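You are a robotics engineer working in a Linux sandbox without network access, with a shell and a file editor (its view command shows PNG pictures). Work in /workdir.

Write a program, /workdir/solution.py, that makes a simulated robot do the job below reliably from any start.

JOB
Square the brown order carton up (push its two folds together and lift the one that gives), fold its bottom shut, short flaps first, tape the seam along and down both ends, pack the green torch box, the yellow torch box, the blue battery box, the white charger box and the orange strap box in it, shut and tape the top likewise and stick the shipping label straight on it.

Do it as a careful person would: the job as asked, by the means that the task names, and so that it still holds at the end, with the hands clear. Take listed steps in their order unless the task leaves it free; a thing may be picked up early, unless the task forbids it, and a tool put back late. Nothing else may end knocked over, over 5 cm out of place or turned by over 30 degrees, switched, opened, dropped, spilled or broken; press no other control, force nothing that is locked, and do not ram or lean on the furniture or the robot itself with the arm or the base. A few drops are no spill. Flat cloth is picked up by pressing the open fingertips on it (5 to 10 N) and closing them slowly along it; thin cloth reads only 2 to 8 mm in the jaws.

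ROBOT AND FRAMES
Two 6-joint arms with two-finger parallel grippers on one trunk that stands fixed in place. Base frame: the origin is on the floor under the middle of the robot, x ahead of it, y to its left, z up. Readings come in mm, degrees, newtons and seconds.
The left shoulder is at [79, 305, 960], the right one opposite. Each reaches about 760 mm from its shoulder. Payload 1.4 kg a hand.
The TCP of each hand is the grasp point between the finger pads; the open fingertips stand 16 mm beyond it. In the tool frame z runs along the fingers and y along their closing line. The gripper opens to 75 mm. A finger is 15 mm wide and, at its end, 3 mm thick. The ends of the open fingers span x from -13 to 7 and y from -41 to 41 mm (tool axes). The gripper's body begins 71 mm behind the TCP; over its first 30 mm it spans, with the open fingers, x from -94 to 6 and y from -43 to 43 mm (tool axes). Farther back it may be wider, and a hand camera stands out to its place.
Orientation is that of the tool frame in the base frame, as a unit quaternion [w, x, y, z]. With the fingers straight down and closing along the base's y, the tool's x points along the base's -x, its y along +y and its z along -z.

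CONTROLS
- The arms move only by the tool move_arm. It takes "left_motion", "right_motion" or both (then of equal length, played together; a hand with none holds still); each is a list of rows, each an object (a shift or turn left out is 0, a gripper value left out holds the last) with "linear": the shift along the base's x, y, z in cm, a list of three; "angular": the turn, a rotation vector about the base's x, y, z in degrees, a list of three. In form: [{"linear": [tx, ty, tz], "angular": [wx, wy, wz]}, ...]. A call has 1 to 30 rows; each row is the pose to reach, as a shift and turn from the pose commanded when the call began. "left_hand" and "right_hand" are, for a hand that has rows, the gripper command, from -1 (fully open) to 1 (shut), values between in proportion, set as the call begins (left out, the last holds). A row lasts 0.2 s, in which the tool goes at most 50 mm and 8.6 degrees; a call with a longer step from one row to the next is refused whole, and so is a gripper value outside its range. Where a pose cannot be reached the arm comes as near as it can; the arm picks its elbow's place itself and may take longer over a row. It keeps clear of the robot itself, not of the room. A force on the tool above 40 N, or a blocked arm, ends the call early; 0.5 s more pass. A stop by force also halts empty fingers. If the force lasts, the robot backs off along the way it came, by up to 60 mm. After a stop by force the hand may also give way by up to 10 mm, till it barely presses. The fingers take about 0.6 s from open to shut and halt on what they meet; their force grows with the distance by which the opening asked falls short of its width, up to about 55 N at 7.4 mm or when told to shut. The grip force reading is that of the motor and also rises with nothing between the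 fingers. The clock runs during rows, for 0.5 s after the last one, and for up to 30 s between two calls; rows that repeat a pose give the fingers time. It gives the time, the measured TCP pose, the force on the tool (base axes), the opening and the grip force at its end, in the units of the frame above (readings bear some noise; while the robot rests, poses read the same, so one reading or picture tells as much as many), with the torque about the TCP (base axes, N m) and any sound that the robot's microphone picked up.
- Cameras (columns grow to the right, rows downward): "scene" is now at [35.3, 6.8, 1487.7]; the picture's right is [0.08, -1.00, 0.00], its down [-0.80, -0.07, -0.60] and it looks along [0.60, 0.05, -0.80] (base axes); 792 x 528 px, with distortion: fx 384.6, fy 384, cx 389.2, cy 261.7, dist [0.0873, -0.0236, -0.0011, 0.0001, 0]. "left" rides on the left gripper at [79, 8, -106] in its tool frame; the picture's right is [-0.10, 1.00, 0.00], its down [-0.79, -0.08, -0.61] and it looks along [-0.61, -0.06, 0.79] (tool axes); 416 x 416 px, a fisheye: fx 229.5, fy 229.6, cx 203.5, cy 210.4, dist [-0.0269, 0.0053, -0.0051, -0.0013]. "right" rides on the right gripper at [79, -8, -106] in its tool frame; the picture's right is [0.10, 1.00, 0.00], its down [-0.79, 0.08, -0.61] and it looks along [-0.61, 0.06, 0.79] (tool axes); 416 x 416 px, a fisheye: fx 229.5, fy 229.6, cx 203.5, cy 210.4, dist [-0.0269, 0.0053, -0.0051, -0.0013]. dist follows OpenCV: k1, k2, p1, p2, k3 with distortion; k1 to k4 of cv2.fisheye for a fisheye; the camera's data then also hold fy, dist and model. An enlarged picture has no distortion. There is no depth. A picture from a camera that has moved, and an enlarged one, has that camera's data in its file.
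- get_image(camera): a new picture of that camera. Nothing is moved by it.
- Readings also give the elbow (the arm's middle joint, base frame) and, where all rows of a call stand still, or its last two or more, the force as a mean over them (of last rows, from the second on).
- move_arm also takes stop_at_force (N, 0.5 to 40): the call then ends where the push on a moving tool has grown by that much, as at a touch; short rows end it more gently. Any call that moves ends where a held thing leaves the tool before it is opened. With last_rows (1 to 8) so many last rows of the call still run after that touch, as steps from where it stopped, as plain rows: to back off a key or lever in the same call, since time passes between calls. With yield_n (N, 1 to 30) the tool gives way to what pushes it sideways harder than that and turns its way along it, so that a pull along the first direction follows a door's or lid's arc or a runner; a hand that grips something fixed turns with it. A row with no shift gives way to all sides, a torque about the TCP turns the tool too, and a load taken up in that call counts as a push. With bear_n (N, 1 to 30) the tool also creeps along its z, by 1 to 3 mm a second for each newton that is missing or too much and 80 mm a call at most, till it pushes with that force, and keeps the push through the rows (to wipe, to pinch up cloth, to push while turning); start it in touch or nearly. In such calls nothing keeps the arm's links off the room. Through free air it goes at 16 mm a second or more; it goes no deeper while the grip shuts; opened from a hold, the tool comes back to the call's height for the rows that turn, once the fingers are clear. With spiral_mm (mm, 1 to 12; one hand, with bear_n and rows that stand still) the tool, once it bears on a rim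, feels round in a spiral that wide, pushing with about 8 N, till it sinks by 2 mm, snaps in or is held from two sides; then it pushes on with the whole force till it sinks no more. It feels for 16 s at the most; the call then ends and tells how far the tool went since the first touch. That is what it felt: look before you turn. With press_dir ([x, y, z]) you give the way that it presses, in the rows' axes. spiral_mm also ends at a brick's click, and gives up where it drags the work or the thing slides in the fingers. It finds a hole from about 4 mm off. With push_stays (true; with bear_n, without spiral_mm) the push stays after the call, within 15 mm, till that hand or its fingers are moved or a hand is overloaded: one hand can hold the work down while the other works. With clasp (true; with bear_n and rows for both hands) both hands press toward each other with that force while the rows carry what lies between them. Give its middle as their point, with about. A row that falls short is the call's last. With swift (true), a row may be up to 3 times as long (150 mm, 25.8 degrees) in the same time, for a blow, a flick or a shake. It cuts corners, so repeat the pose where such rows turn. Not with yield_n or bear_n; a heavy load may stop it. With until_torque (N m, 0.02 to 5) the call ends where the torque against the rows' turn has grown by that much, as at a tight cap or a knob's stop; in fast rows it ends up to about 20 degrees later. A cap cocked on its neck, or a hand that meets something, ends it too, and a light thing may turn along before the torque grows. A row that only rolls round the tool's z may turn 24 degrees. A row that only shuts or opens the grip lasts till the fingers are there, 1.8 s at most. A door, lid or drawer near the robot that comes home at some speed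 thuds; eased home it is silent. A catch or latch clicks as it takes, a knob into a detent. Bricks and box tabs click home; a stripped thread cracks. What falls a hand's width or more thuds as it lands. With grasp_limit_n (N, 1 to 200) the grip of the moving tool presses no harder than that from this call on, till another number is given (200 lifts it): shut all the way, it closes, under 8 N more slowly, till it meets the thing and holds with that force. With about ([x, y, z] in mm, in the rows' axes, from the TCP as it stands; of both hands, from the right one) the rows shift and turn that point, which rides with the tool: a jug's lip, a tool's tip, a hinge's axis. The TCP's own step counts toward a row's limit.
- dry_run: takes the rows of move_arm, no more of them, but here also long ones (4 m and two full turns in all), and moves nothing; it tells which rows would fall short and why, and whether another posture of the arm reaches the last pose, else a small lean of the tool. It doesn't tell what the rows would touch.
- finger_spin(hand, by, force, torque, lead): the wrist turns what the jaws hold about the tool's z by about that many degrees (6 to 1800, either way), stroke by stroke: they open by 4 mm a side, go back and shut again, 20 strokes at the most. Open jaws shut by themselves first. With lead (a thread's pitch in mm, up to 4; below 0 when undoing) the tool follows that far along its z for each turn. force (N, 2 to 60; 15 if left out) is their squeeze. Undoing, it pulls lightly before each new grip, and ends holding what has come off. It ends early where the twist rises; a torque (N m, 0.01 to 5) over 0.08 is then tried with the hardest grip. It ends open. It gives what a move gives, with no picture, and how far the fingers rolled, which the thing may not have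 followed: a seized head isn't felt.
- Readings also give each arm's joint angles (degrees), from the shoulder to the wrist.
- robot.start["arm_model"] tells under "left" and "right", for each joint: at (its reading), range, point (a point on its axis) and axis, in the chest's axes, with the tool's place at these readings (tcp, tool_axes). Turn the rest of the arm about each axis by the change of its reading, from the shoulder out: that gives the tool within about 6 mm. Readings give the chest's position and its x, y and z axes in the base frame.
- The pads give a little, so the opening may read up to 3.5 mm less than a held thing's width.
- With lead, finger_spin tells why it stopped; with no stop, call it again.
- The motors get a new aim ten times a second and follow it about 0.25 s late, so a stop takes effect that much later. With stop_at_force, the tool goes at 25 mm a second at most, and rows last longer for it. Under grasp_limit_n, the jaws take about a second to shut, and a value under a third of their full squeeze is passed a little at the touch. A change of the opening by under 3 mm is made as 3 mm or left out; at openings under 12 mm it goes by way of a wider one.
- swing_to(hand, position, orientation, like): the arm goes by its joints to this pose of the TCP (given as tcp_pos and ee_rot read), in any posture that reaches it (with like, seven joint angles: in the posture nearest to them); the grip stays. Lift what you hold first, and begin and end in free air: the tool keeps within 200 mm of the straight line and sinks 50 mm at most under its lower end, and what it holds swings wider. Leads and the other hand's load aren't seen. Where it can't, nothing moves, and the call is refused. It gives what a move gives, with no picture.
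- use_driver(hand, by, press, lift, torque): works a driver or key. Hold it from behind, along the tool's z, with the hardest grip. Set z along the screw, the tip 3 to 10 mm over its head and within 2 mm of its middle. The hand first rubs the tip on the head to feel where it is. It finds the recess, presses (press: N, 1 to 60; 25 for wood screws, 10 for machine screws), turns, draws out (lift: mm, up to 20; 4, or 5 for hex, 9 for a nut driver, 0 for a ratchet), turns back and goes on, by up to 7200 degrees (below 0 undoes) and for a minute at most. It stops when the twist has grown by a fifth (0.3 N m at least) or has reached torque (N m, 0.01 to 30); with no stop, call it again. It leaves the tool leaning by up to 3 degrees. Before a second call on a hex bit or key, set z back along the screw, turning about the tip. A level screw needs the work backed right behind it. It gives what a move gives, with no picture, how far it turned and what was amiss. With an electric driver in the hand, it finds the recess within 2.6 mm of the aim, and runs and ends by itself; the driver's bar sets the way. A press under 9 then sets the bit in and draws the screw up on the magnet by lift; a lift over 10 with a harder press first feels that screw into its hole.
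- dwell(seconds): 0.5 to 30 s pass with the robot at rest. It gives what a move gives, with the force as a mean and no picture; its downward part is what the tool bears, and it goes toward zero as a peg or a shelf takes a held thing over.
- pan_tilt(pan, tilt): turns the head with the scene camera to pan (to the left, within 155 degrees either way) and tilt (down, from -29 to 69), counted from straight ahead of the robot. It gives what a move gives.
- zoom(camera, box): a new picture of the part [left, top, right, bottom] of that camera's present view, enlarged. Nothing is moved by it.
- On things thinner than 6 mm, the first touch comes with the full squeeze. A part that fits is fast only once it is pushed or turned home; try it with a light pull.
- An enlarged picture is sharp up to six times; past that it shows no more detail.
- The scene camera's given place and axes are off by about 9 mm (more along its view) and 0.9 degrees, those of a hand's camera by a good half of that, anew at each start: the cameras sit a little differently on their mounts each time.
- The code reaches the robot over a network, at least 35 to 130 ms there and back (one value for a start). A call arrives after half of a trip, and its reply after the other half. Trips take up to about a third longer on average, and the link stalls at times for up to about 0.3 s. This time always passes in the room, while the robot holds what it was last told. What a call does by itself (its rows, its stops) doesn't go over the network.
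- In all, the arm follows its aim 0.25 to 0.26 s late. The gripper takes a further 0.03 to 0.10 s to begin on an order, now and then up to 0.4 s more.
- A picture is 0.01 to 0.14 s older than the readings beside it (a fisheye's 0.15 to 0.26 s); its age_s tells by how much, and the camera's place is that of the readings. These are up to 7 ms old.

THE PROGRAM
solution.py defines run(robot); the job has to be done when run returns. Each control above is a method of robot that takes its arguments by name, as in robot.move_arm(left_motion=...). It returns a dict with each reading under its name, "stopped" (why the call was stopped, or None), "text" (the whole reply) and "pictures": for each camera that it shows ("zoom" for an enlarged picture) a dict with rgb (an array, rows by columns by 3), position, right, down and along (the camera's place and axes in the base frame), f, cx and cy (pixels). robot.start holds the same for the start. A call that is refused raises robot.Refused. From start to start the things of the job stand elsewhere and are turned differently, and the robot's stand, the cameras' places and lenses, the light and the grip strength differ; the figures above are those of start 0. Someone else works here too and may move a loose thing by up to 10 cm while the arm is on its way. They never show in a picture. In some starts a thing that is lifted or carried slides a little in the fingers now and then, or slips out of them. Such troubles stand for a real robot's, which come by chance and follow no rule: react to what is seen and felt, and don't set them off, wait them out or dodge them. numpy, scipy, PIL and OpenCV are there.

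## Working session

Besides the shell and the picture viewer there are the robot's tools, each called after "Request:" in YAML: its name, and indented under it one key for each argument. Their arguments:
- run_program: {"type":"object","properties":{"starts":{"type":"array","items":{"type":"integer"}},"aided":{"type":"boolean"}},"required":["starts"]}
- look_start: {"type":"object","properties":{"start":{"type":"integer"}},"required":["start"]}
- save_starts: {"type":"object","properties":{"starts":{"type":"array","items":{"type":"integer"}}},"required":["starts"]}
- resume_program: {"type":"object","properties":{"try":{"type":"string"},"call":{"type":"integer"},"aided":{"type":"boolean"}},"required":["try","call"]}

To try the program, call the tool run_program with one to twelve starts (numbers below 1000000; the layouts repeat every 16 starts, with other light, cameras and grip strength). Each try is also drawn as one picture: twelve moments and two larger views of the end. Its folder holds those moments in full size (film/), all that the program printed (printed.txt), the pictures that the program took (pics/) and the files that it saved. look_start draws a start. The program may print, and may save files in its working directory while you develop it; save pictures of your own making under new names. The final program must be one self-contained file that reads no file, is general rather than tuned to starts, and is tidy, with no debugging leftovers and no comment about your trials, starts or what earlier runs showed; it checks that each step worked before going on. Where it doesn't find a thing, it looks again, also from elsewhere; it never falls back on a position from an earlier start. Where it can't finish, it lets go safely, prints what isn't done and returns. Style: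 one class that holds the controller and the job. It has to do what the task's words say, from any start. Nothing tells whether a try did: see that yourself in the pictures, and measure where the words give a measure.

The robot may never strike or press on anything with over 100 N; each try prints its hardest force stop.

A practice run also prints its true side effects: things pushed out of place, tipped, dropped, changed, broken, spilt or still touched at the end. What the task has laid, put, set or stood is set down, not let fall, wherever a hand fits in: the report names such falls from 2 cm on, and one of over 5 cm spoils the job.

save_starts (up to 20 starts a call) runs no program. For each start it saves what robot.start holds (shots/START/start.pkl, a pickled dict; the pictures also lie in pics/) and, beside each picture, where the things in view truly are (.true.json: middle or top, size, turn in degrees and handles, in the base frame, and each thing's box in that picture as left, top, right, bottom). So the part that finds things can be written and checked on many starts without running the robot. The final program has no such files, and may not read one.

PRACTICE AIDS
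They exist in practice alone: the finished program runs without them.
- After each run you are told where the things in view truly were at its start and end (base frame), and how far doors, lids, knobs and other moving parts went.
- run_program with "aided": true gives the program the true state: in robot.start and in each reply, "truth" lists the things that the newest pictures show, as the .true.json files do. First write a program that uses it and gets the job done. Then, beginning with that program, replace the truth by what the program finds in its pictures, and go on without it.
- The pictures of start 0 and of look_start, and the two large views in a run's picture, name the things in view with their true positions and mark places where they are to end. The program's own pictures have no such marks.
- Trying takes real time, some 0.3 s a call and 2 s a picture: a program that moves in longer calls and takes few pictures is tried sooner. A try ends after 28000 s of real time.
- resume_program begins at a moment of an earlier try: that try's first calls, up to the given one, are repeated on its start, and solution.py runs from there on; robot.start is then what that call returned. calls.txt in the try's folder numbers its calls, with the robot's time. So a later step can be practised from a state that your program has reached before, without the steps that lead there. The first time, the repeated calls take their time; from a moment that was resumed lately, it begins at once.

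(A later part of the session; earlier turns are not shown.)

```bash
cd /workdir && cat src/c_sight.py
```

```text
    # ------------------------------------------------------------ seeing

    def unhidden(self, view):
        """Per pixel: 0 where an arm or what it holds is in the way, else 1."""
        clear = np.ones(view['rgb'].shape[:2], np.float32)
        for hand in HANDS:
            beads = self.beads(hand, solve(hand, self.tool(hand))[0], self.width(hand))
            depths = (beads[:, :3] - view['position']) @ view['along']
            beads, depths = beads[depths > 60], depths[depths > 60]
            for pixel, radius in zip(project(view, beads[:, :3]), view['f'] * (1.15 * beads[:, 3] + 11) / depths):
                cv2.circle(clear, tuple(int(value) for value in pixel.clip(-9000, 9000)), int(radius), 0, -1)
        return clear

    def overview(self):
        """The head's whole view, with its colours worked out and what lies beyond the table masked."""
        view = remounted(self.call('get_image', camera='scene')['pictures']['scene'], self.mount)
        if self.tint is None:
            self.tint = table_tint(view)
        values, unhidden = chroma(view), self.unhidden(view)
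        light = table_light(values, self.tint, unhidden)
        self.head = dict(view, size=view['rgb'].shape[1::-1], rgb=None, lights=np.dstack([values[..., 2], light]))
        tiles = corners(solid(pose(), (x, y, TABLE), (130, 200, 0)) for x in range(215, 1020, 130) for y in range(-700, 701, 200))
        return dict(view, tones=tones(values, self.tint, light), unhidden=unhidden * (outline(view, tiles) > 0), print=3)

    def close_up(self, point, radius):
        """An enlarged view from the head of what lies within radius of a point, matched to the overview's exposure."""
        size = np.array(self.head['size'])
        half = radius * self.head['f'] / np.dot(point - self.head['position'], self.head['along'])
        half = np.clip(half, size[1] / 12, size[1] / 2) * size / size[1]
        middle = np.clip(project(self.head, point), half, size - half)
        left, top, right, bottom = box = [int(value) for value in (*(middle - half), *(middle + half))]
        view = halved(remounted(self.call('zoom', camera='scene', box=box)['pictures']['zoom'], self.mount))
        values, unhidden = chroma(view), self.unhidden(view)
        before, light = np.moveaxis(cv2.resize(self.head['lights'][top:bottom, left:right], unhidden.shape[::-1]), -1, 0)
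        exposure = np.median((values[..., 2] - before)[unhidden >= unhidden.max()])
        strokes = 3 if view['f'] < 600 else 5  # pixels across printed strokes
        return dict(view, tones=tones(values, self.tint, light + exposure), unhidden=unhidden, print=strokes)

    def calibrate(self):
        views = []
        for pan, tilt in ((-45, 66), (-30, 35), (30, 35), (45, 66), (0, 68), (0, 53)):
            self.call('pan_tilt', pan=pan, tilt=tilt)
            views.append(self.call('get_image', camera='scene')['pictures']['scene'])
        self.mount = mounting_error(views)

    def search(self, view, scores, model, height, yaws, joined=5):
        """The places (x, y, yaw) at which a model fits patches of its colour, the best first."""
        def cover(place):
            return covered(view, scores, model(*place))

        def fit(place):
            return agreement(view, scores, model(*place))

        def centred(point, yaw):
            moments = cv2.moments(outline(view, sum(model(*point[:2], yaw)[::2], [])) * view['unhidden'])
            middle = on_plane(view, vec(moments['m10'], moments['m01']) / (moments['m00'] + 1), height)
            return vec(*(2 * point - middle)[:2], yaw)

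        points = patches(view, scores[0], height, joined)
        behind, beside, _ = apply(inverse(self.poses['card']), points).T
        groups = [sorted((centred(point, yaw) for yaw in yaws), key=cover)[-4:] for point in points[(behind < 0) | (abs(beside) > 260)]]
        found = [max((fitted(view, scores, model, trial, (12, 12, 8), rounds=1) for trial in group), key=cover)
                 for group in sorted(groups, key=lambda group: fit(group[-1]))[-5:]]
        return sorted((place for place in found if fit(place) > 0), key=fit, reverse=True)

    def locate(self, name, scoring, model, height, radius, yaws, guess=None, joined=5, good=0.6, around=None):
        """A thing's place (x, y, yaw) and a view of it. It is sought at guess, around a point, all over, then with the head turned."""
        def guesses():
            if guess is not None:
                yield guess
            for point in (guess, around):
                if point is not None:
                    view = self.close_up(vec(*point[:2], height), radius + 170)
                    yield from self.search(view, scoring(view), model, height, yaws, joined)[:2]
            for pan in (0, 30, -30):
                if pan:
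                    self.call('pan_tilt', pan=pan, tilt=50)
                view = self.overview()
                if pan:
                    self.call('pan_tilt', pan=0, tilt=53)
                    self.overview()
                yield from self.search(view, scoring(view), model, height, yaws, joined)[:3]

        for trial in guesses():
            near = self.close_up(vec(*trial[:2], height), radius)
            scores = scoring(near)
            if trial is guess and in_sight(near, model(*guess)) < 0.25 and covered(near, scores[:1], model(*guess)) > -20:
                return guess, near
            turns = (0, 180) if len(scores) > 1 else (0,)
            place = max((fitted(near, scores, model, trial + (0, 0, turn), (8, 8, 4)) for turn in turns),
                        key=lambda place: covered(near, scores, model(*place)))
            if agreement(near, scores, model(*place)) > good:
                return place, near
        raise RuntimeError(f'the {name} is not to be seen')

    def known_place(self, name):
        return vec(*self.poses[name][:2, 3], heading(self.poses[name])) if name in self.poses else None

    def body(self, place=None, shear=None):
        """Frame at the middle of the carton's walls, with z toward its upper (or near) end."""
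        place = self.place if place is None else place
        if self.lying:
            rise = CARD + WIDTH / 2 * np.sin(np.radians(self.shear if shear is None else shear))
            return level(*place, TABLE + rise) @ pose(R=rot(Y, -90))
        return level(*place, TABLE + DEPTH / 2 + (FLAP if self.lower == OPEN else CARD / 2))

    def carton_at(self, place=None, shear=None, upper=None):
        return carton_solids(self.body(place, shear), self.shear if shear is None else shear,
                             self.upper if upper is None else upper, self.lower)

    def set_carton(self, place=None, **state):
        self.place = self.place if place is None else np.array(place, float)
        vars(self).update(state)
        self.solids['carton'] = self.carton_at()

    def see_carton(self):
        """The carton's place, and the angle between its walls as long as that can change."""
        def model(x, y, yaw, shear=self.shear):
            return [corners(self.carton_at((x, y, yaw), shear))]

        def scoring(view):
            flaps = corners([solid(self.rim(), (15, 0, 55), (WIDTH + 50, LENGTH + 50, 110))]) if self.upper == HALF_SHUT else []
            goods = corners([solid(self.rim(), (0, 0, -35), (WIDTH, LENGTH - 40, 0))]) if self.packed and self.upper != SHUT else []
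            score = likeness(view, 'brown') * (outline(view, flaps) == 0)
            score = np.where(outline(view, corners(self.solids['card'])) > 0, score.clip(-1, 0), score)
            return [np.where(outline(view, goods) > 0, score.clip(0), score)]

        (x, y, yaw), view = self.locate('carton', scoring, model, self.body((0, 0, 0))[2, 3], 260, range(-45, 46, 15), self.place,
                                        good=0.3 if self.upper == HALF_SHUT else 0.55)
        place = vec(x, y, wrap(yaw, 180))
        if self.shear > 45 and self.upper == self.lower == OPEN:
            *place, self.shear = fitted(view, scoring(view), model, vec(*place, self.shear), (5, 5, 2, 4))
        self.set_carton(place)
        return view

    def see_tube(self):
        """The lying carton's place and the angle between its walls."""
        view = self.close_up(vec(*self.place[:2], TABLE + 70), 290)
        scores = [likeness(view, 'brown')]

        def model(x, y, yaw, shear):
            return [corners(self.carton_at((x, y, yaw), np.clip(shear, 2, 135)))]

        x, y, _ = next(iter(patches(view, scores[0], TABLE + 70, 5)), (*self.place[:2], 0))
        found = [fitted(view, scores, model, vec(x, y, self.place[2], shear), (12, 12, 5, 12)) for shear in (5, 50, 90)]
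        best = max(found, key=lambda parameters: agreement(view, scores, model(*parameters)))
        self.set_carton(best[:3], shear=float(np.clip(best[3], 2, 135)))
        if agreement(view, scores, model(*best)) < 0.6:
            self.see_carton()

    def see_gun(self):
        place, _ = self.locate('tape gun', coloured('red'), lambda *place: [gun_red_parts(level(*place, GUN_HEIGHT))], GUN_HEIGHT + 20,
                            190, range(0, 360, 15), self.known_place('gun'), joined=25)
        self.set_gun(level(*place, GUN_HEIGHT))

    def set_gun(self, G):
        self.poses['gun'], self.solids['gun'] = G, gun_solids(G)

    def see_label(self):
        def model(*place):
            return [label_parts(level(*place, LABEL_HEIGHT), FLAT)]

        (x, y, yaw), _ = self.locate('label', coloured('white'), model, LABEL_HEIGHT, 110, range(-45, 46, 15), self.known_place('label'))
        label = self.poses['label'] = level(x, y, wrap(yaw, 180), LABEL_HEIGHT)
        self.solids['feeder'] = [solid(label, (26, 0, -38), (114, 116, 76)), solid(label, (0, 0, 0), (*LABEL_SIZE, 2))]

    def resting(self, colour, x, y, yaw):
        """The pose of a box at a place on its board, or beside it."""
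        outside = max((max(np.abs(apply(inverse(T), (x, y, 0))[:2]) - half[:2]) for T, half in self.solids.get('order board', [])), default=-99)
        return level(x, y, yaw, np.interp(outside, (-10, 20), (BOARD_TOP, TABLE)) + GOODS[colour][2] / 2)

    def box_model(self, colour):
        return lambda *place: box_layers(self.resting(colour, *place), np.array(GOODS[colour]), self.head['position'])

    def see_box(self, colour):
        length, _, height = GOODS[colour]
        others = [self.poses[name][:3, 3] for name in GOODS if name in self.solids]
        place, view = self.locate(colour + ' box', lambda view: box_scores(view, colour), self.box_model(colour), BOARD_TOP + height / 2,
                                  length / 2 + 50, range(0, 360, 20), self.known_place(colour), good=0.45, around=others[-1] if others else None)
        self.set_box(colour, self.resting(colour, *place))
        return view

    def box_has_moved(self, colour, before):
        """Whether a box, of which the hand may now hide a part, fits its known place worse than in an earlier view."""
        layers = self.box_model(colour)(*self.known_place(colour))
        now = self.close_up(self.poses[colour][:3, 3], GOODS[colour][0] / 2 + 50)
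        fits = [agreement(view, [score * now['unhidden'] for score in box_scores(view, colour)], layers) for view in (before, now)]
        return fits[1] < fits[0] - 0.25

    def set_box(self, colour, B):
        self.poses[colour], self.solids[colour] = B, [solid(B, (0, 0, 0), GOODS[colour])]

    def see_card(self):
        def model(*place):
            return [corners([sign_solid(level(*place))])]

        view = self.overview()
        white = [cv2.morphologyEx(likeness(view, 'white'), cv2.MORPH_CLOSE, np.ones((25, 25))) * view['unhidden']]
        trial = max((vec(x, y, 0) for x in range(500, 900, 40) for y in range(-200, 350, 50)), key=lambda place: covered(view, white, model(*place)))
        self.poses['card'] = level(*fitted(view, white, model, trial, (20, 20, 4)))
        self.solids['card'] = [sign_solid(self.poses['card'])]

    def see_scale(self):
        """Correct the head camera's place along its view by the known size of the flat carton."""
        def model(x, y, yaw, nearer):
            return [[part - nearer * view['along'] * (0, 0, 1) for part in corners(self.carton_at((x, y, yaw)))]]

        view = self.see_carton()
        nearer = fitted(view, [likeness(view, 'brown')], model, vec(*self.place, -OUTLINE_GAIN), (3, 3, 1, 8))[3]
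        self.mount[2] += np.clip(nearer + OUTLINE_GAIN, -20, 20)
        self.overview()
        self.see_carton()

    def see_boards(self):
        """The two boards, each of which lies under some of the things."""
        goods = np.mean([self.poses[colour][:2, 3] for colour in GOODS], 0)
        tools = (self.poses['label'][:2, 3] + 2 * self.poses['gun'][:2, 3]) / 3
        for name, size, middle, yaw in (('order board', (210, 320, 8), goods, heading(self.poses['green'])),
                                        ('tools board', (340, 270, 8), tools, heading(self.poses['label']))):
            def model(*place, size=size):
                return [corners([solid(level(*place), (0, 0, 4), size)])]

            near = self.close_up(vec(*middle, TABLE), 260)
            self.poses[name] = level(*fitted(near, [likeness(near, 'slate')], model, vec(*middle, yaw), (25, 25, 4)))
            self.solids[name] = [solid(self.poses[name], (0, 0, 4), size)]

    def survey(self):
        self.travel(PARKED, PARKED, grip={'left': 0, 'right': 0})
        self.calibrate()
        self.see_card()
        self.see_scale()
        self.see_gun()
        self.poses['gun home'] = self.poses['gun']
        self.see_label()
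        for colour in GOODS:
            self.see_box(colour)
        self.see_boards()
```

```bash
cd /workdir && cat src/d_carton.py src/d_flaps.py
```

```text
    # ------------------------------------------------------------ squaring the carton

    def lane(self):
        """The range of y between the two boards."""
        right, left = (np.vstack(corners(self.solids[name]))[:, 1] for name in ('tools board', 'order board'))
        return right.max(), left.min()

    def at_folds(self, base, shear, force, leans, lift=0.0, apart=0.0):
        """Both hands squeezing the folds of the lying carton. base is the middle of the wall it lies on."""
        R = base[:3, :3]
        left_tip = apply(base, (0, LENGTH / 2 + 4 + apart, lift))
        fold = apply(base, vec(0, -LENGTH / 2 - 2 - apart, 4) + rot(X, -shear) @ (0, -WIDTH, 0))
        squeeze = force * unit(apply(base, (0, LENGTH / 2, 4)) - fold)
        ahead = np.interp(np.hypot(fold[0] - 60, fold[1] + 300) + 0.5 * (fold[2] - TABLE), (480, 610), (20, 44))
        left, right = (R @ rot(X, -lean) @ rot(Y, -tilt) @ DOWN for lean, tilt in zip(leans, (20, ahead)))
        overlap = np.interp(shear, (2, 8, 22, 45), (3, 9, 9, 13))
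        planted = -Z * min(force, 2.5) * (lift == 0)
        return {'left': loaded('left', at_tip(left_tip, left, x=6), (planted - squeeze * (1, 1, 0.3), left_tip)),
                'right': loaded('right', pose(fold + right @ (-2, -5, overlap - 16), right), (squeeze + 0.6 * Z * (shear > 3), fold))}

    def base_frame(self):
        return level(*self.place) @ pose((0, WIDTH / 2 * np.cos(np.radians(self.shear)), 0))

    def reach_for(self, goals, see, grip):
        """Travel to the poses that goals() gives, and look again there, until the carton is where they expect it."""
        for _ in range(4):
            before = self.place
            self.travel(**goals(), grip=grip)
            see()
            if np.linalg.norm((self.place - before) * (1, 1, 2.5)) < 15:
                return
        raise RuntimeError('the carton does not stay put')

    def pop(self):
        """Push the folds of the flat carton together, lifting the right one, until it gives. Returns the table's felt heights."""
        def start(height):
            pair = self.at_folds(self.base_frame(), 2, 0, (6, -4), apart=12)
            return {hand: shifted(pair[hand], Z * height) for hand in HANDS}

        self.reach_for(lambda: start(70), self.see_carton, grip={'left': 0, 'right': 0})
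        base = self.base_frame()
        felt = self.feel_down(start(0))

        def squeeze(*stages):
            pairs = [self.at_folds(base, *stage) for stage in stages]
            self.go_both([{hand: shifted(pair[hand], felt[hand]) for hand in HANDS} for pair in pairs], step=8, rest=2)
            return np.linalg.norm(apply(self.tool('left'), (0, 0, 16)) - apply(self.tool('right'), (0, 0, 10)))

        squeeze((2, 0, (6, -4), 2, 12), (2, 3, (8, -6), 2), (2, 8, (8, -6)))
        flat = squeeze((8, 8, (8, -8)), (22, 8, (8, 0)), (22, 8, (8, 18)))
        for force in (19, 23, 26):
            squeeze((22, 10, (8, 18)), (22, force, (8, 18)), (22, force, (8, 18)))
            if squeeze((24, 9, (8, 18)), (42, 6, (8, 14))) < flat - 12:
                return felt
        squeeze((22, 4, (8, 0)), (3, 4, (8, -6)), (3, 0, (8, -6), 4, 10))
        self.go_both([start(70)])
        raise RuntimeError('the carton did not open')

    def square_up(self):
        """Open the carton and fold it past square for a while, so that it springs back to square."""
        self.see_tube()
        if self.shear > 85:
            return
        if self.shear < 15:
            self.set_carton(shear=2.0)
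            felt = self.pop()
            shear = 45.0
        else:
            felt, shear = dict.fromkeys(HANDS, 0 * Z), self.shear
        base = self.base_frame()

        def held(base, shear, force, lift=12.0, apart=0.0):
            leans = np.interp(shear, (45, 78, 100, 125), (8, 26, 46, 60)), np.interp(shear, (55, 125), (12, 20))
            pair = self.at_folds(base, shear, force, leans, lift, apart)
            return {hand: shifted(pair[hand], felt[hand]) for hand in HANDS}

        if self.shear >= 15:
            self.travel(**{hand: shifted(T, 30 * Z) for hand, T in held(base, self.shear, 0, apart=25).items()}, grip={'left': 0, 'right': 0})
            self.go_both([held(base, self.shear, 0, apart=15)], step=12)
        right, left = self.lane()
        goal = level(410, max(right + 145, left - 330), 0)
        self.go_both([held(blend(base, goal, share), shear + (78 - shear) * share, 4.5) for share in np.linspace(0, 1, 5)]
                     + [held(goal, shear, 4) for shear in (90, 102, 115, 127)], step=10, rest=2)
        self.call('dwell', seconds=10)
        self.go_both([held(goal, shear, 0) for shear in (110, 95, 82)] + [held(goal, 78, 0, lift=70, apart=45)], step=15)
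        self.set_carton((*goal[:2, 3], 0), shear=90.0)
        self.see_tube()
        if self.shear < 85:
            raise RuntimeError('the carton is not square')

    # ------------------------------------------------------------ moving the carton

    def clasped(self, middle, yaw, pitch, force, apart=0.0):
        """Both hands pressing the outer face of an open finger on the carton's end walls."""
        W, pair = pose(middle, rot(Z, yaw) @ rot(Y, pitch)), {}
        for hand, side in SIDE.items():
            tip = vec(0, side * (LENGTH / 2 + 2 + apart), 0)
            R = frame(rot(Z, -25 * side) @ X, -Z)
            T = W @ at_tip(tip, R, x=1, y=-side * (FULL_OPENING / 2 + 3))
            pair[hand] = loaded(hand, T, (0.6 * Z * (force > 0) - side * force * W[:3, 1], apply(W, tip)))
        return pair

    def balance_point(self):
        return apply(self.body(), Z * 15 * ((self.lower == SHUT) - (self.upper == SHUT)))

    def clasp_way(self, goal, turn, pitch, heavy=False):
        """Arguments of clasped along the way that takes the carton to goal, turning it forward by a right angle or not at all."""
        start, force = self.balance_point(), 10 if heavy else 6
        end = vec(*goal[:2], start[2])
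        top = start[2] + (0 if heavy else 12)
        if turn:
            reaches = [DEPTH / 2 + (2 if flaps == SHUT else FLAP) for flaps in (self.upper, self.lower)]
            offset = (start - self.body()[:3, 3]) @ self.body()[:3, 2]
            top = TABLE + 14 + np.hypot(reaches[1] + offset, WIDTH / 2 + CARD)
            end[2] = TABLE + (reaches[1] + offset if self.lying else WIDTH / 2 + CARD)
        yaw = self.place[2]
        way = [(start + 15 * Z, yaw, pitch, 0, 28), (start, yaw, pitch, 0, 8), (start, yaw, pitch, force)]
        way += [(vec(*start[:2], max(top, start[2])), yaw, pitch, force)]
        way += [(vec(*(start + (end - start) * min(1, share * 2))[:2], max(top, start[2])), yaw + (goal[2] - yaw) * min(1, share * 2),
                 pitch + 90 * turn * share, force) for share in np.linspace(0, 1, 7)[1:]]
        pitch += 90 * turn
        return way + [(end - 2 * Z, goal[2], pitch, force), (end - 2 * Z, goal[2], pitch, 0, 6), (end + 10 * Z, goal[2], pitch, 0, 28)]

    def best_clasp(self, goals, turn, heavy=False):
        """The roomiest way to one of the goals: its room, the goal and the hands' pitch."""
        obstacles, options = self.obstacles('carton'), []
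        for goal, pitch in itertools.product(goals, (15, 20, 25, 30, 35) if turn else (30, 45, 60, 75, 90)):
            pairs = [self.clasped(*stage) for stage in self.clasp_way(goal, turn, pitch, heavy)]
            room = min(self.room(hand, np.array([pair[hand] for pair in pairs]), obstacles, FULL_OPENING).min() for hand in HANDS)
            options.append((min(room, 35) - 0.05 * abs(pitch - (25 if turn else 55)), goal, pitch))
        return max(options, key=lambda option: option[0])

    def carry_carton(self, goals, turn=False, heavy=False):
        plan = {}

        def approach():
            room, plan['goal'], plan['pitch'] = self.best_clasp(goals, turn, heavy)
            if room < -4:
                raise RuntimeError('the hands have no room to take the carton')
            return self.clasped(*self.clasp_way(plan['goal'], turn, plan['pitch'], heavy)[0])

        self.reach_for(approach, self.see_carton, grip=dict.fromkeys(HANDS, FULL_OPENING))
        pairs = [self.clasped(*stage) for stage in self.clasp_way(plan['goal'], turn, plan['pitch'], heavy)]
        self.go_both(pairs[1:3], step=9, rest=2)
        self.go_both(pairs[3:-2], step=12, turn=5, rest=2)
        self.go_both(pairs[-2:], step=9, grip=dict.fromkeys(HANDS, FULL_OPENING))
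        if turn:
            if not self.lying:
                self.upper, self.lower = self.lower, self.upper
            self.lying = not self.lying
        self.set_carton(plan['goal'])
        self.see_carton()

    def slide_carton(self, goal, heavy=False, slack=12):
        """Bring the carton to a place, unless it is there already."""
        for _ in range(3):
            if np.linalg.norm((self.place - goal) * (1, 1, 3)) < slack:
                return
            self.carry_carton([goal], heavy=heavy)
            slack = max(slack, 25)

    def turn_carton(self, prefer_y=0.0):
        """Tip the carton forward, away from the robot, by a right angle."""
        right, left = self.lane()
        middle = (right + left) / 2
        goals = [(x, y, 0) for x in (385, 400) for y in {np.clip(prefer_y, right + 150, left - 150), middle}]
        if self.best_clasp(goals, True)[0] < 10:
            self.slide_carton((420, middle, 0))
        self.carry_carton(goals, turn=True)

    # ------------------------------------------------------------ the flaps

    def rim(self):
        """Frame at the middle of the creases of the upper flaps."""
        return self.body() @ pose(Z * DEPTH / 2)

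    def work_place(self):
        y = max(0.0, self.lane()[0] + 140)
        return vec(425 if self.lower == OPEN else 450, y, min(2 + 0.08 * y, 6))

    def on_right_flap(self, rim, angle, force=0.0, x=-57.0, drag=0.0):
        inward, up = on_flap(angle, 52)
        tip = vec(x, inward - LENGTH / 2, up)
        T = rim @ over_end('right', tip, np.interp(angle, (0, 60), (25, 40)), 2)
        return loaded('right', T, (rim[:3, :3] @ (into_flap(angle, Y) * force + drag * X), apply(rim, tip)))

    def on_far_flap(self, rim, angle, force=0.0, shove=0.0):
        inward, up = on_flap(angle, np.interp(angle, (70, 90), (72, 68)), 8)
        tip = vec(WIDTH / 2 - inward, np.interp(angle, (0, 60), (-50, -40)), up)
        T = rim @ over_end('right', tip, np.interp(angle, (0, 60), (25, 45)), np.interp(angle, (0, 60), (10, 0)))
        return loaded('right', T, (rim[:3, :3] @ (into_flap(angle, -X) * force - shove * X), apply(rim, tip)))

    def astride(self, rim, angle, force=0.0, roll=0.0, pinch=0.0):
        """The left hand astride the near flap: one finger folds the left flap, and rolling folds the near one with the other.

        As it rolls, the hand slews so that the broad roots of its fingers stay out of the far flap's way.
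        """
        inward, up = on_flap(angle, 42)
        tip = vec(np.interp(angle, (0, 75), (-59, -48)) + min(roll, 40) / 6, LENGTH / 2 - inward, up)
        slew = np.interp(angle, (-20, 40), (20, 6)) + np.interp(roll, (40, 100), (0, 10))
        T = rim @ over_end('left', tip, 15, slew, roll, 26 if roll else 34)
        push = rim[:3, :3] @ into_flap(roll / 2, X) * pinch
        return loaded('left', T, (rim[:3, :3] @ into_flap(angle, -Y) * force - push * (1, 1, 0), apply(rim, tip)),
                      (push, apply(T, (-5, -24, 10))))

    def on_near_flap(self, rim, angle, force=0.0, shove=0.0, beyond=0.0, opening=40.0):
        """One left finger on the near flap; the other reaches across the seam and bears on the far flap."""
        inward, up = on_flap(angle, np.interp(angle, (60, 85), (72, 69)), 7)
        tip = vec(inward - WIDTH / 2, 60, up)
        T = rim @ over_end('left', tip, np.interp(angle, (0, 60), (35, 40)), 0, 0, -opening / 2 - 1)
        return loaded('left', T, (rim[:3, :3] @ (into_flap(angle, X) * force + shove * X), apply(rim, tip)),
                      (-Z * beyond, apply(rim, tip + (opening + 2) * X)))

    def fold_long_flap(self, hand, angle):
        """Follow the far flap down with the right hand, or the near one with the left.

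        A finger that runs ahead of the flap slides to the crease, so each push starts from the angle reached.
        """
        def push(*stage):
            self.go(**{hand: (self.on_near_flap if hand == 'left' else self.on_far_flap)(self.rim(), *stage)}, step=14, rest=2)
            self.see_carton()
            x, _, z = apply(inverse(self.rim()) @ self.tool(hand), (5, -self.width(hand) / 2, 16))
            return np.degrees(np.arctan2(WIDTH / 2 + SIDE[hand] * x, z)) + 4

        shove = 1.0
        for _ in range(9):
            wanted = angle + 19
            angle = push(wanted, 5.6, shove)
            if angle > 66 and push(90, 11) > 80:
                return
            shove += np.clip(0.1 * (wanted - angle), -0.8, 1.0)
        raise RuntimeError('a long flap does not go down')

    def spread_flaps(self):
        """Bend the long flaps outward for a moment: one that leans in would bar the short flaps' way."""
        def inside(angle, force=0.0, rise=0.0):
            rim, pair = self.rim(), {}
            inward, up = on_flap(angle, 68, -5)
            for hand, side in SIDE.items():
                tip = vec(side * (WIDTH / 2 - inward), 30, up + rise)
                T = rim @ over_end(hand, tip, 52 - 3 * side, 15 + 17 * side)
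                pair[hand] = loaded(hand, T, (-force * rim[:3, :3] @ into_flap(angle, -side * X), apply(rim, tip)))
            return pair

        self.reach_for(lambda: inside(12, rise=55), self.see_carton, grip={'left': 0, 'right': 0})
        self.go_both([inside(*stage) for stage in ((12, 0), (0, 0), (-8, 3.5), (-17, 5.3))], step=12, rest=5)
        self.go_both([inside(-10), inside(8, rise=55)], step=15)
        self.set_carton(upper=SPLAYED)

    def fold_flaps(self):
        """Fold the short flaps, then the long ones. The left hand stays on them and holds them flat."""
        def start():
            rim = self.rim()
            return {'left': shifted(self.astride(rim, -20), 25 * rim[:3, 1] + 10 * Z),
                    'right': shifted(self.on_right_flap(rim, -20), -20 * rim[:3, 1])}

        self.reach_for(start, self.see_carton, grip={'left': 64, 'right': 0})
        first = self.rim()
        along = first[:3, 1]
        stages = ((-20, 0), (0, 0), (22, 4), (50, 5))
        self.go([self.astride(first, angle, 1.12 * force) for angle, force in stages],
                [self.on_right_flap(first, *stage) for stage in stages], step=10)
        self.go([self.astride(first, *stage) for stage in ((75, 6.2), (94, 6.7))],
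                [self.on_right_flap(first, *stage) for stage in ((75, 5.4, -45, 1), (95, 5.7, -30, 2), (97, 5.7, 25, 2))], step=10)
        self.set_carton(upper=HALF_SHUT)
        self.go(left=[self.astride(first, 96, 6.7, *stage) for stage in ((30, 1), (50, 3), (65, 4), (80, 4.5), (100, 5.5))],
                step=10, turn=5, grip={'left': 48})
        self.see_carton()

        off = self.on_right_flap(first, 80, 0, 25)
        behind = self.on_far_flap(self.rim(), -20)
        self.go(right=[off, shifted(off, 60 * Z - 100 * along), shifted(behind, -110 * along), behind], step=25)
        self.fold_long_flap('right', 0)
        self.go(left=[self.astride(first, 92, 0, 70), self.astride(first, 88, 0, 40), shifted(self.astride(first, 88, 0, 5), 15 * Z)],
                step=12, grip={'left': 57})
        self.go(left=self.on_near_flap(self.rim(), 8, opening=57), step=12, rest=0)
        self.go(left=self.on_near_flap(self.rim(), 20), step=12, rest=0, grip={'left': 40})
        self.fold_long_flap('left', 25)
        self.go(left=self.on_near_flap(self.rim(), 90, 8, beyond=8), step=12, rest=2)
        off = self.on_far_flap(self.rim(), 90)
        self.go(right=[off, shifted(off, 70 * Z - 60 * along)], step=20)
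        self.set_carton(upper=SHUT, shear=90.0)
        self.see_carton()
```

```bash
cd /workdir && cat dev/build.py dev/lg.sh dev/fl.sh; cat dev/harness.py 2>/dev/null; ls dev; ls runs/101_start0
```

```text
import sys,glob,base64,os
# usage: build.py [final] | [exp=dev/x.py] [from=run:call] [until=step]
def source(): return ''.join(open(f).read() for f in sorted(glob.glob('/workdir/src/*.py')))
if __name__=='__main__':
    a=dict(x.split('=') if '=' in x else (x,1) for x in sys.argv[1:]); s=source()
    if 'final' not in a:
        st=None
        if 'from' in a:
            r,c=a['from'].split(':'); st=base64.b64encode(open(glob.glob('/workdir/runs/%s*/state_%s.pkl'%(r,c))[0],'rb').read()).decode()
        s=s[:s.index('def run(robot)')]+'STATE=%r\nUNTIL=%r\nBEGIN=%r\nVERBOSE=%r\nKEEP=%r\nPEEK=%r\n'%(st,a.get('until'),a.get('begin'),int(a.get('v',0)),'keep' in a,a.get('peek'))+open('/workdir/dev/harness.py').read()
        if 'exp' in a: s+='\n'+open(a['exp']).read()
    compile(s,'solution','exec'); open('/workdir/solution.py','w').write(s)
#!/bin/bash
# usage: lg.sh run [egrep pattern] [width]
grep -vE "^#[0-9]+ (zoom|get_image)" /workdir/runs/$1*/log.txt | grep -E "${2:-.}" | sed -E "s/<(main|go):[0-9]+//; s/ g \[.*//; s/(kw|lw|rw) [-0-9.]+ ?//g; s/array\(//; s/  +/ /g" | cut -c1-${3:-210}
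#!/bin/bash
grep -E "zoom|${2:-fold_fl|push}|FAIL|END|!" /workdir/runs/$1*/log.txt | grep -v "see_carton \|peek" | sed -E "s/<[a-z_<>]+:[0-9]+//g; s/(kw|lw|rw) [-0-9.]+ ?//g; s/zoom close_up:[0-9]+//; s/  +/ /g" | cut -c1-${3:-170}
import pickle, base64, time, traceback, sys
np.set_printoptions(precision=1, suppress=True, linewidth=220)
class Dev(CartonPacker):
    def __init__(s, robot):
        super().__init__(robot); s.calls=0; s.truth={}; s.done=0; s.log=open('log.txt','w')
        if STATE: vars(s).update(pickle.loads(base64.b64decode(STATE)))
        else: s.note(robot.start)
        if isinstance(s.tint,dict): s.tint=s.tint['scene']; s.fresh=True
    def say(s,*a,loud=False):
        print('#%d'%s.calls,*a,file=s.log,flush=True)
        if loud or VERBOSE: print('#%d'%s.calls,*a)
    def save(s):
        d={k:v for k,v in vars(s).items() if k not in('robot','log')}; d['reading']={k:v for k,v in s.reading.items() if k not in('pictures','truth','arm_model','text')}
        pickle.dump(d,open('state_%d.pkl'%s.calls,'wb'))
    def note(s,r):
        for t in r.get('truth') or []: s.truth[t['name'].replace('brown order ','')]=dict(t,call=s.calls)
    def where(s):
        f=sys._getframe(2); names=[]
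        while f:
            if f.f_code.co_name not in('call','send','play','go','go_both','wrapped','work','run','<module>','<lambda>') and f.f_globals is globals(): names.append('%s:%d'%(f.f_code.co_name,f.f_lineno))
            f=f.f_back
        return '<'.join(names[:2])
    def call(s,control,**k):
        s.save(); s.calls+=1; r=super().call(control,**k); s.note(r)
        extra=[l for l in r['text'].split('\n') if not l.startswith(('clock','left_','right_','chest','head','stops so far','left joints','right joints')) and control=='move_arm']
        if extra: s.say('!',s.where(),extra,loud='heard' not in extra[0])
        if control in('zoom','get_image'): print('#%d'%s.calls,control,s.where(),s.brief(),file=s.log,flush=True)
        return r
    def brief(s):
        t={n:v for n,v in s.truth.items() if v['call']==s.calls}; c=t.get('carton')
        return (c and (c['centre'],c['yaw'],c['tilt'])), ' '.join('%s %g'%(''.join(w[0] if w!='back' else 'k' for w in n.split()[1:]),v['now']) for n,v in sorted(t.items()) if 'now' in v)
    def play(s,rows,grip=None,**k):
        w=s.where(); super().play(rows,grip,**k)
        for h in rows: print('#%d'%s.calls,w,h[0],'p',s.tool(h)[:3,3],'lag',s.lag(h),'F',np.array(s.reading[h+'_ft_force']),'w',s.width(h),'q',solve(h,s.tool(h))[0].round().astype(int),file=s.log,flush=True)
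        if any(w.startswith(k+':') or k=='fold_long_flap' and k in w for k in (PEEK or '').split(',') if k): s.peek(w)
    def peek(s,tag):
        # practice only: one more picture, to log the truth
        if not PEEK: return
        P=s.body()[:3,3]+Z*60; s.close_up(P,330); t=s.truth; g=t.get('red tape gun'); o=[]
        if s.load['right'] is not None and g and g['call']==s.calls and s.gun_grip is not None:
            G=s.tool('right')@inverse(s.gun_grip); o=['gun err',G[:3,3]-g['centre'],'roller',apply(inverse(s.rim()),apply(G,ROLLER)),g['yaw'],g['tilt']]
        s.say('peek',tag,s.brief(),*o,s.sounds.count('rip'),s.box_truth())
    def box_truth(s):
        b=s.true_body(); o=[]
        for k in GOODS:
            t=[v for n,v in s.truth.items() if n.startswith(k) and 'size' in v]
            if t and t[0]['call']==s.calls:
                p=np.array(t[0]['centre'])
                if s.load['left'] is not None and np.linalg.norm(p-s.tool('left')[:3,3])<70: o.append('%s HELD %s'%(k[0],apply(inverse(s.tool('left')),p)))
                if b and np.abs(p-b[0])[:2].max()<125: o.append('%s %s y%d t%d'%(k[0],p-b[0]*(1,1,0),wrap(t[0]['yaw']-b[1]-90,180),t[0]['tilt']))
        return ' '.join(o)
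    def true_body(s):
        t=s.truth; w=[t.get('carton %s wall'%n) for n in('left','right')]
        if all(w) and all(x['call']==s.calls for x in w):
            d=np.subtract(w[0]['centre'],w[1]['centre']); return np.mean([x['centre'] for x in w],0),np.degrees(np.arctan2(-d[0],d[1])),w[0]['now']
        c=t.get('carton')
        if c and c['call']==s.calls and not s.lying and s.shear>88:
            yaw=wrap(c['yaw']+90,180); u=rot(Z,yaw)@X; p=np.array(c['centre']); return p-u*91.5*np.sign(u@(p-s.body()[:3,3])),yaw,0
    def compare(s,name,args):
        key={'see_gun':('gun','red tape gun'),'see_label':('label','shipping label'),'see_box':(args and args[0],)*2}.get(name)
        if key:
            t=[v for n,v in s.truth.items() if n.startswith(key[1]) and 'size' in v]; P=s.poses[key[0]]
            if t: s.say(name,key[0],P[:3,3],'err',P[:3,3]-t[0]['centre'],'%.1f'%wrap(heading(P)-t[0]['yaw'],90),loud=t[0]['call']==s.calls and np.linalg.norm(P[:3,3]-t[0]['centre'])>5)
        elif name in('see_carton','see_tube'):
            b=s.true_body(); s.say(name,s.place,'%.1f'%s.shear,b and ('err',s.body()[:3,3]-b[0],round(float(wrap(s.place[2]-b[1],180)),1),b[2]))
        elif name=='see_boards':
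            t=s.truth.get('order board'); P=s.poses['order board']; B=s.poses['tools board']
            s.say('order',t and (P[:2,3]-t['centre'][:2],round(wrap(heading(P)-t['yaw'],180),1)),'tools',B[:2,3],round(heading(B),1),'label in board',apply(inverse(B),s.poses['label'][:3,3]),'card','card' in s.solids and s.solids['card'][0][0][:3,3])
    def steps(s):
        all_=super().steps()
        def wrap_step(i,name,step):
            def go():
                s.done=i; s.say('STEP',i,name,'t=%.0f'%s.reading['clock']); step(); s.done=i+1; s.save()
            return name,go
        first=int(BEGIN) if BEGIN else s.done
        return [wrap_step(i,*x) for i,x in enumerate(all_) if first<=i<(int(UNTIL) if UNTIL else 99)]
def _moved(s,k,v):
    r=CartonPacker.box_has_moved(s,k,v); s.say('moved?',k,r,loud=r); return r
Dev.box_has_moved=_moved
def _hook(name):
    def wrapped(s,*a,**k):
        r=getattr(CartonPacker,name)(s,*a,**k); s.compare(name,a); return r
    setattr(Dev,name,wrapped)
for _n in dir(CartonPacker):
    if _n.startswith('see_'): _hook(_n)
def main(c): c.work()
def run(robot):
    c=Dev(robot)
    try:
        if vars(c).pop('fresh',0): c.overview()
        main(c)
    except Exception as e: c.say('FAILED',repr(e),'<'.join('%s:%d'%(f.name,f.lineno) for f in traceback.extract_tb(e.__traceback__)[:-7:-1]),loud=True)
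    c.save(); c.say('END step %d t=%.0f cpu=%.0f'%(c.done,c.reading['clock'],time.process_time()),loud=True)
    if not KEEP: robot.get_image(camera='scene'); robot.pan_tilt(pan=150,tilt=-29)
def _label(s,L,profile):
    r=CartonPacker.label_at(s,L,profile); t=s.truth.get('shipping label'); b=s.true_body()
    s.say('label_at',r[0][:3,3],'%.1f fit %.2f'%(heading(r[0]),r[1]),t and t['call']==s.calls and (t['centre'],t['yaw'],t['tilt']),b and (b[0],round(float(b[1]),1))); return r
Dev.label_at=_label
all.py
build.py
cards.json
common.py
ctl.py
e1.py
e10.py
e11.py
e12.py
e13.py
e14.py
e15.py
e16.py
e17.py
e18.py
e19.py
e2.py
e20.py
e21.py
e22.py
e23.py
e24.py
e25.py
e26.py
e27.py
e28.py
e29.py
e2b.py
e2c.py
e3.py
e30.py
e31.py
e32.py
e33.py
e34.py
e35.py
e36.py
e3b.py
e4.py
e40.py
e41.py
e42.py
e5.py
e50.py
e51.py
e52.py
e53.py
e54.py
e6.py
e7.py
e7b.py
e8.py
e9.py
e9b.py
e9c.py
ed.py
fl.sh
geo.py
harness.py
kin.py
layouts.py
lg.sh
mk.py
off.py
sheet.py
util.py
calls.txt
film
film.png
log.txt
pics
printed.txt
solution.py
state_0.pkl
state_1.pkl
state_10.pkl
state_100.pkl
state_101.pkl
state_102.pkl
state_103.pkl
state_104.pkl
state_105.pkl
state_106.pkl
state_107.pkl
state_108.pkl
state_109.pkl
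state_11.pkl
state_110.pkl
state_111.pkl
state_112.pkl
state_113.pkl
state_114.pkl
state_115.pkl
state_116.pkl
state_117.pkl
state_118.pkl
state_119.pkl
state_12.pkl
state_120.pkl
state_121.pkl
state_122.pkl
state_123.pkl
state_124.pkl
state_125.pkl
state_126.pkl
state_127.pkl
state_128.pkl
state_129.pkl
state_13.pkl
state_130.pkl
state_131.pkl
state_132.pkl
state_133.pkl
state_134.pkl
state_135.pkl
state_136.pkl
state_137.pkl
state_138.pkl
state_139.pkl
state_14.pkl
state_140.pkl
state_141.pkl
state_142.pkl
state_143.pkl
state_144.pkl
state_145.pkl
state_146.pkl
state_147.pkl
state_148.pkl
state_149.pkl
state_15.pkl
state_150.pkl
state_151.pkl
state_152.pkl
state_153.pkl
state_154.pkl
state_155.pkl
state_156.pkl
state_157.pkl
state_158.pkl
state_159.pkl
state_16.pkl
state_160.pkl
state_161.pkl
state_162.pkl
state_163.pkl
state_164.pkl
state_165.pkl
state_166.pkl
state_167.pkl
state_168.pkl
state_169.pkl
state_17.pkl
state_170.pkl
state_171.pkl
state_172.pkl
state_173.pkl
state_174.pkl
state_175.pkl
state_176.pkl
state_177.pkl
state_178.pkl
state_179.pkl
state_18.pkl
state_180.pkl
state_181.pkl
state_182.pkl
state_183.pkl
state_184.pkl
state_185.pkl
state_186.pkl
state_187.pkl
state_188.pkl
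state_189.pkl
state_19.pkl
state_190.pkl
state_191.pkl
state_192.pkl
state_193.pkl
state_194.pkl
state_195.pkl
state_196.pkl
state_197.pkl
state_198.pkl
state_199.pkl
state_2.pkl
state_20.pkl
state_200.pkl
state_201.pkl
state_202.pkl
state_203.pkl
state_204.pkl
state_205.pkl
state_206.pkl
state_207.pkl
state_208.pkl
state_209.pkl
state_21.pkl
state_210.pkl
state_22.pkl
state_23.pkl
state_24.pkl
state_25.pkl
state_26.pkl
state_27.pkl
state_28.pkl
state_29.pkl
state_3.pkl
state_30.pkl
state_31.pkl
state_32.pkl
state_33.pkl
state_34.pkl
state_35.pkl
state_36.pkl
state_37.pkl
state_38.pkl
state_39.pkl
state_4.pkl
state_40.pkl
state_41.pkl
state_42.pkl
state_43.pkl
state_44.pkl
state_45.pkl
state_46.pkl
state_47.pkl
state_48.pkl
state_49.pkl
state_5.pkl
state_50.pkl
state_51.pkl
state_52.pkl
state_53.pkl
state_54.pkl
state_55.pkl
state_56.pkl
state_57.pkl
state_58.pkl
state_59.pkl
state_6.pkl
state_60.pkl
state_61.pkl
state_62.pkl
state_63.pkl
state_64.pkl
state_65.pkl
state_66.pkl
state_67.pkl
state_68.pkl
state_69.pkl
state_7.pkl
state_70.pkl
state_71.pkl
state_72.pkl
state_73.pkl
state_74.pkl
state_75.pkl
state_76.pkl
state_77.pkl
state_78.pkl
state_79.pkl
state_8.pkl
state_80.pkl
state_81.pkl
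state_82.pkl
state_83.pkl
state_84.pkl
state_85.pkl
state_86.pkl
state_87.pkl
state_88.pkl
state_89.pkl
state_9.pkl
state_90.pkl
state_91.pkl
state_92.pkl
state_93.pkl
state_94.pkl
state_95.pkl
state_96.pkl
state_97.pkl
state_98.pkl
state_99.pkl
```

```bash
cd /workdir && df -h . | tail -1; sed -n '/STEP 6/,/STEP 9/p' runs/101_start0/log.txt | sed -E "s/<(main|go):[0-9]+//; s/ q \[.*//; s/  +/ /g" | cut -c1-200
```

```text
/dev/vda        252G  7.5G   74G  10% /
#117 STEP 6 tape the bottom t=210
#118 zoom close_up:794<locate:847 (([344.0, -1.0, 879.0], -90.0, 90), 'kbf 90.3 kw 88.8 fbf 90.3 lbf 90 ltf 1.4 lw 91.2 rbf 90 rw 91.2')
#118 see_gun gun [ 494.9 -404.6 777. ] err [-0.1 -0.6 0. ] 0.2
#119 travel:758<take_gun:1296 r p [ 478.1 -352. 858.7] lag [-0.5 -0.8 -2.7] F [ 1.3 -0.1 0. ] w 59.9
#120 zoom close_up:794<locate:847 (([343.0, -1.0, 879.0], -90.0, 90), 'kbf 90.3 kw 88.8 fbf 90.3 lbf 90 lw 91.2 rbf 90')
#120 see_gun gun [ 495.1 -405. 777. ] err [ 0.1 -1. 0. ] 0.3
#121 descend:668<take_gun:1300 r p [ 478.7 -351.9 813.7] lag [-1.1 -0.8 -2.7] F [0.5 0.6 0.4] w 59.9
#122 descend:671<take_gun:1300 r p [ 477.2 -352.4 790.1] lag [-0.6 -1.2 -1.8] F [ 1. 0.3 -0.5] w 59.9
#123 descend:671<take_gun:1300 r p [ 477.7 -352.8 770.7] lag [-1.1 -0.8 -2.4] F [-1.3 0.6 1. ] w 59.9
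#124 grip:664<take_gun:1301 r p [ 475.9 -352.7 770.1] lag [ 0.8 -0.8 -1.8] F [-1.2 0.1 0.3] w 21.8
#125 take_gun:1306<tape_seam:1392 r p [ 476.6 -351.8 838.4] lag [ 9.5 -7.5 15. ] F [ 5.5 -1.1 -5. ] w 21.8
#126 zoom close_up:794<locate:847 (([343.0, -1.0, 879.0], -90.0, 90), 'kbf 90.3 kw 88.8 fbf 90.3 lbf 90 lw 91.2 rbf 90')
#126 see_carton [437.5 0. 0.6] 90.0 ('err', array([ 3. , 1. , -0.8]), 0.6, 0)
#128 travel:758<tape_seam:1402 r p [ 448. -254.8 1067.5] lag [-4.4 -0.4 40.6] F [ 0.5 -0.2 -3.1] w 21.8
#129 roll:1399<tape_seam:1404 r p [ 445.9 -198.5 1066. ] lag [-9. 21.6 53.7] F [ 0.1 -5.7 -4.4] w 21.8
#130 ! roll:1399<tape_seam:1405 ['heard: rip']
#130 roll:1399<tape_seam:1405 r p [ 445.9 -188.3 1113.1] lag [-4.6 10.5 43.8] F [-1.2 -2.5 -5. ] w 21.8
#131 ! roll:1399<tape_seam:1406 ['heard: snap']
#131 roll:1399<tape_seam:1406 r p [ 452.1 -69.1 1070. ] lag [-6.3 65.3 40.6] F [ -0.7 -12.7 0.5] w 22.1
#132 tape_seam:1409 l p [437.2 134.6 996.4] lag [-0. 0.6 0.7] F [ 0.1 -0.7 -1.3] w 46.3
#133 travel:758<tape_seam:1410 l p [ 356.8 437.7 1330. ] lag [-1.6 0. 1.1] F [-0.2 0.5 -0.2] w 0.0
#135 roll:1399<tape_seam:1411 r p [ 409.5 239.1 1099.5] lag [-12.8 23.6 -38.6] F [ 0.2 -4.8 4.8] w 21.8
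#136 travel:758<tape_seam:1412 l p [383.8 5.5 969.1] lag [-0.1 -1.5 0.2] F [-2.5 3.3 -1.4] w 0.0
#137 tape_seam:1413 l p [361.3 23.1 905.7] lag [-1.1 0.4 -2.1] F [ 0. 0.6 -0.8] w 0.0
#138 roll:1399<tape_seam:1414 r p [ 399.4 282.4 1116. ] lag [ -4.7 17.3 -55.1] F [1.4 0.2 7.3] w 21.8
#139 roll:1399<tape_seam:1415 r p [ 416.1 254.8 1093.6] lag [ -3.7 16.1 -46.7] F [-0.5 -2.4 5.9] w 21.8
#140 roll:1399<tape_seam:1416 r p [ 420. 247.8 1087.6] lag [ -7.1 25. -83.6] F [-0.4 -6.6 11.4] w 21.8
#141 roll:1399<tape_seam:1417 r p [ 402.9 285.2 1112.9] lag [ -7.7 23.3 -85.4] F [-1.3 -5.5 9.3] w 21.8
#142 tape_seam:1418 l p [382.7 4.4 965.8] lag [ 1. -0.5 3.5] F [ 0.1 -0.1 -1.8] w 6.0
#143 travel:758<tape_seam:1419 l p [ 355.8 438.1 1331.6] lag [-0.6 -0.5 -0.7] F [ 0.2 -0.4 -0.4] w 6.0
#144 roll:1399<tape_seam:1420 r p [ 443.5 -9.9 1167.3] lag [-4.7 -2.4 30.8] F [ 1.1 0.2 -3.9] w 21.8
#146 travel:758<lay_gun:1314 r p [ 475.6 -352.3 831.5] lag [10.8 -7.5 11.9] F [-0.7 0.3 -3.6] w 21.8
#147 lay_gun:1315<tape_seam:1421 r p [ 479.2 -355.5 776.5] lag [-3.4 2.7 -8.3] F [0.1 0.2 3.3] w 21.8
#148 grip:664<lay_gun:1317 r p [ 479.2 -355.1 777. ] lag [-3.4 2.3 -8.8] F [0. 0.8 0.9] w 59.8
#149 lay_gun:1319<tape_seam:1421 r p [ 475.5 -352.2 850.6] lag [ 0.5 -0.8 2.5] F [ 1.4 0.4 -1.5] w 59.8
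#150 travel:758<park:761 l p [ 116. 567.1 1049.6] lag [-0.1 -0.4 -0.8] F [ 0.8 0.2 -0.1] w 6.0
#151 travel:758<park:761 r p [ 117.1 -568.1 1048.1] lag [-1.2 1.2 0.8] F [ 0.7 -0.7 0.3] w 59.8
#151 STEP 7 tip it over t=317
#152 travel:758<reach_for:1028 l p [439. 201.2 878.3] lag [-1. -3. 0.3] F [0.5 0.6 0. ] w 75.0
#153 travel:758<reach_for:1028 r p [ 442.9 -199.6 880.8] lag [-0.4 1.2 -2.2] F [ 0.6 -0.8 3.2] w 74.8
#154 zoom close_up:794<locate:847 (([315.0, 0.0, 879.0], -78.0, 90), 'kbf 47.6 kw 90.1 lbf 87.3 ltf 1.3 lw 89.9 rbf 87.3 rtf 0.8 rw 89.9')
#154 see_carton [405.6 19.1 12.3] 90.0 ('err', array([ 1.1, -0.9, -0.8]), -0.2, 89.9)
#155 travel:758<reach_for:1028 l p [366.7 213.5 878.3] lag [-0.8 0.1 -0.3] F [ 1.3 1.3 -0.4] w 75.0
#156 travel:758<reach_for:1028 r p [ 450.1 -175.5 875.8] lag [0.6 1.4 2.3] F [ 1.2 -0.4 -2.7] w 74.8
#157 zoom close_up:794<locate:847 (([315.0, 0.0, 879.0], -78.0, 90), 'kbf 47.6 kw 90.1 lbf 87.3 ltf 1.3 lw 89.9 rbf 87.3 rtf 0.8 rw 89.9')
#157 see_carton [405.4 19.3 12.4] 90.0 ('err', array([ 0.9, -0.7, -0.8]), -0.1, 89.9)
#158 carry_carton:1144<turn_carton:1169 l p [372.6 183.4 867.9] lag [ 3.4 -24.3 16.1] F [-1. 6.3 0.6] w 74.5
#158 carry_carton:1144<turn_carton:1169 r p [ 444.6 -144.1 867.1] lag [-13.7 23.3 3. ] F [-0.5 -6.6 0.3] w 74.3
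#160 carry_carton:1145<turn_carton:1169 l p [385.6 167.7 836. ] lag [ 0. -20.9 2.4] F [0.2 5.7 1.2] w 74.6
#160 carry_carton:1145<turn_carton:1169 r p [ 384.2 -169.2 832.9] lag [ 1.6 22.6 5.5] F [ 0.9 -6.2 0.8] w 74.3
#161 carry_carton:1146<turn_carton:1169 l p [383.8 197.6 838.1] lag [1.1 1. 2.5] F [-4.5 -0.2 1.1] w 75.0
#161 carry_carton:1146<turn_carton:1169 r p [ 384.1 -197. 838.1] lag [ 0.8 -1.5 2.6] F [ 1. 0.5 -0.3] w 74.8
#162 zoom close_up:794<locate:847 (([400.0, -1.0, 925.0], -88.0, 180), 'kbf 47.6 kw 90.1 fbf 47.5 lbf 87.3 ltf 1.3 lw 89.9 rtf 0.8 rw 89.9')
#162 see_carton [402. -2.3 2.1] 90.0 ('err', array([ 2.5, -0.8, 0.5]), 0.0, 89.9)
#162 STEP 8 stand it upright t=346
#163 travel:758<reach_for:1028 l p [383.3 196.9 848.3] lag [-0.6 -1.3 -0. ] F [0.8 0.3 0.1] w 75.0
#164 travel:758<reach_for:1028 r p [ 398.2 -201.1 848.5] lag [-1.2 0. -0.2] F [1.2 0. 0.9] w 74.8
#165 zoom close_up:794<locate:847 (([400.0, -1.0, 925.0], -88.0, 180), 'kw 90.1 fbf 47.5 ftf 0.1 lbf 87.3 ltf 1.3 lw 89.9 rtf 0.8 rw 89.9')
#165 see_carton [402. -2.3 2.1] 90.0 ('err', array([ 2.5, -0.8, 0.5]), 0.0, 89.9)
#166 carry_carton:1144<turn_carton:1169 l p [382.9 164.6 836.4] lag [ -1.2 -23.1 12.1] F [-1.6 7. -0.3] w 74.6
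#166 carry_carton:1144<turn_carton:1169 r p [ 396.5 -171.1 836.1] lag [-6.3 23.1 8.8] F [-0.2 -6.4 -0.4] w 74.3
#168 carry_carton:1145<turn_carton:1169 l p [383.6 212.8 820.3] lag [ 1.8 -19.4 -10.6] F [0.4 7.2 4.9] w 74.6
#168 carry_carton:1145<turn_carton:1169 r p [ 388.9 -121.9 820.3] lag [-2.5 21.4 -9.8] F [ 0.7 -7.3 4.9] w 74.4
#169 carry_carton:1146<turn_carton:1169 l p [384. 243.8 810.7] lag [0.9 1.1 1.7] F [ 5.1 0. -1.7] w 75.0
#169 carry_carton:1146<turn_carton:1169 r p [ 384.5 -150.5 810.3] lag [ 0.3 -1.6 2.1] F [ 0. 0.2 -0.6] w 74.8
#170 zoom close_up:794<locate:847 (([459.0, 48.0, 875.0], -87.0, 120), 'kbf 60.1 kw 90 lbf 88.1 ltf 1.3 lw 90 rbf 88.1 rtf 0.8 rw 90')
#170 see_carton [365.4 41.5 1. ] 90.0 ('err', array([-14.1, -2. , -39. ]), -1.9, 90.0)
#170 STEP 9 pack the boxes t=369
```

View /workdir/runs/101_start0/film.png

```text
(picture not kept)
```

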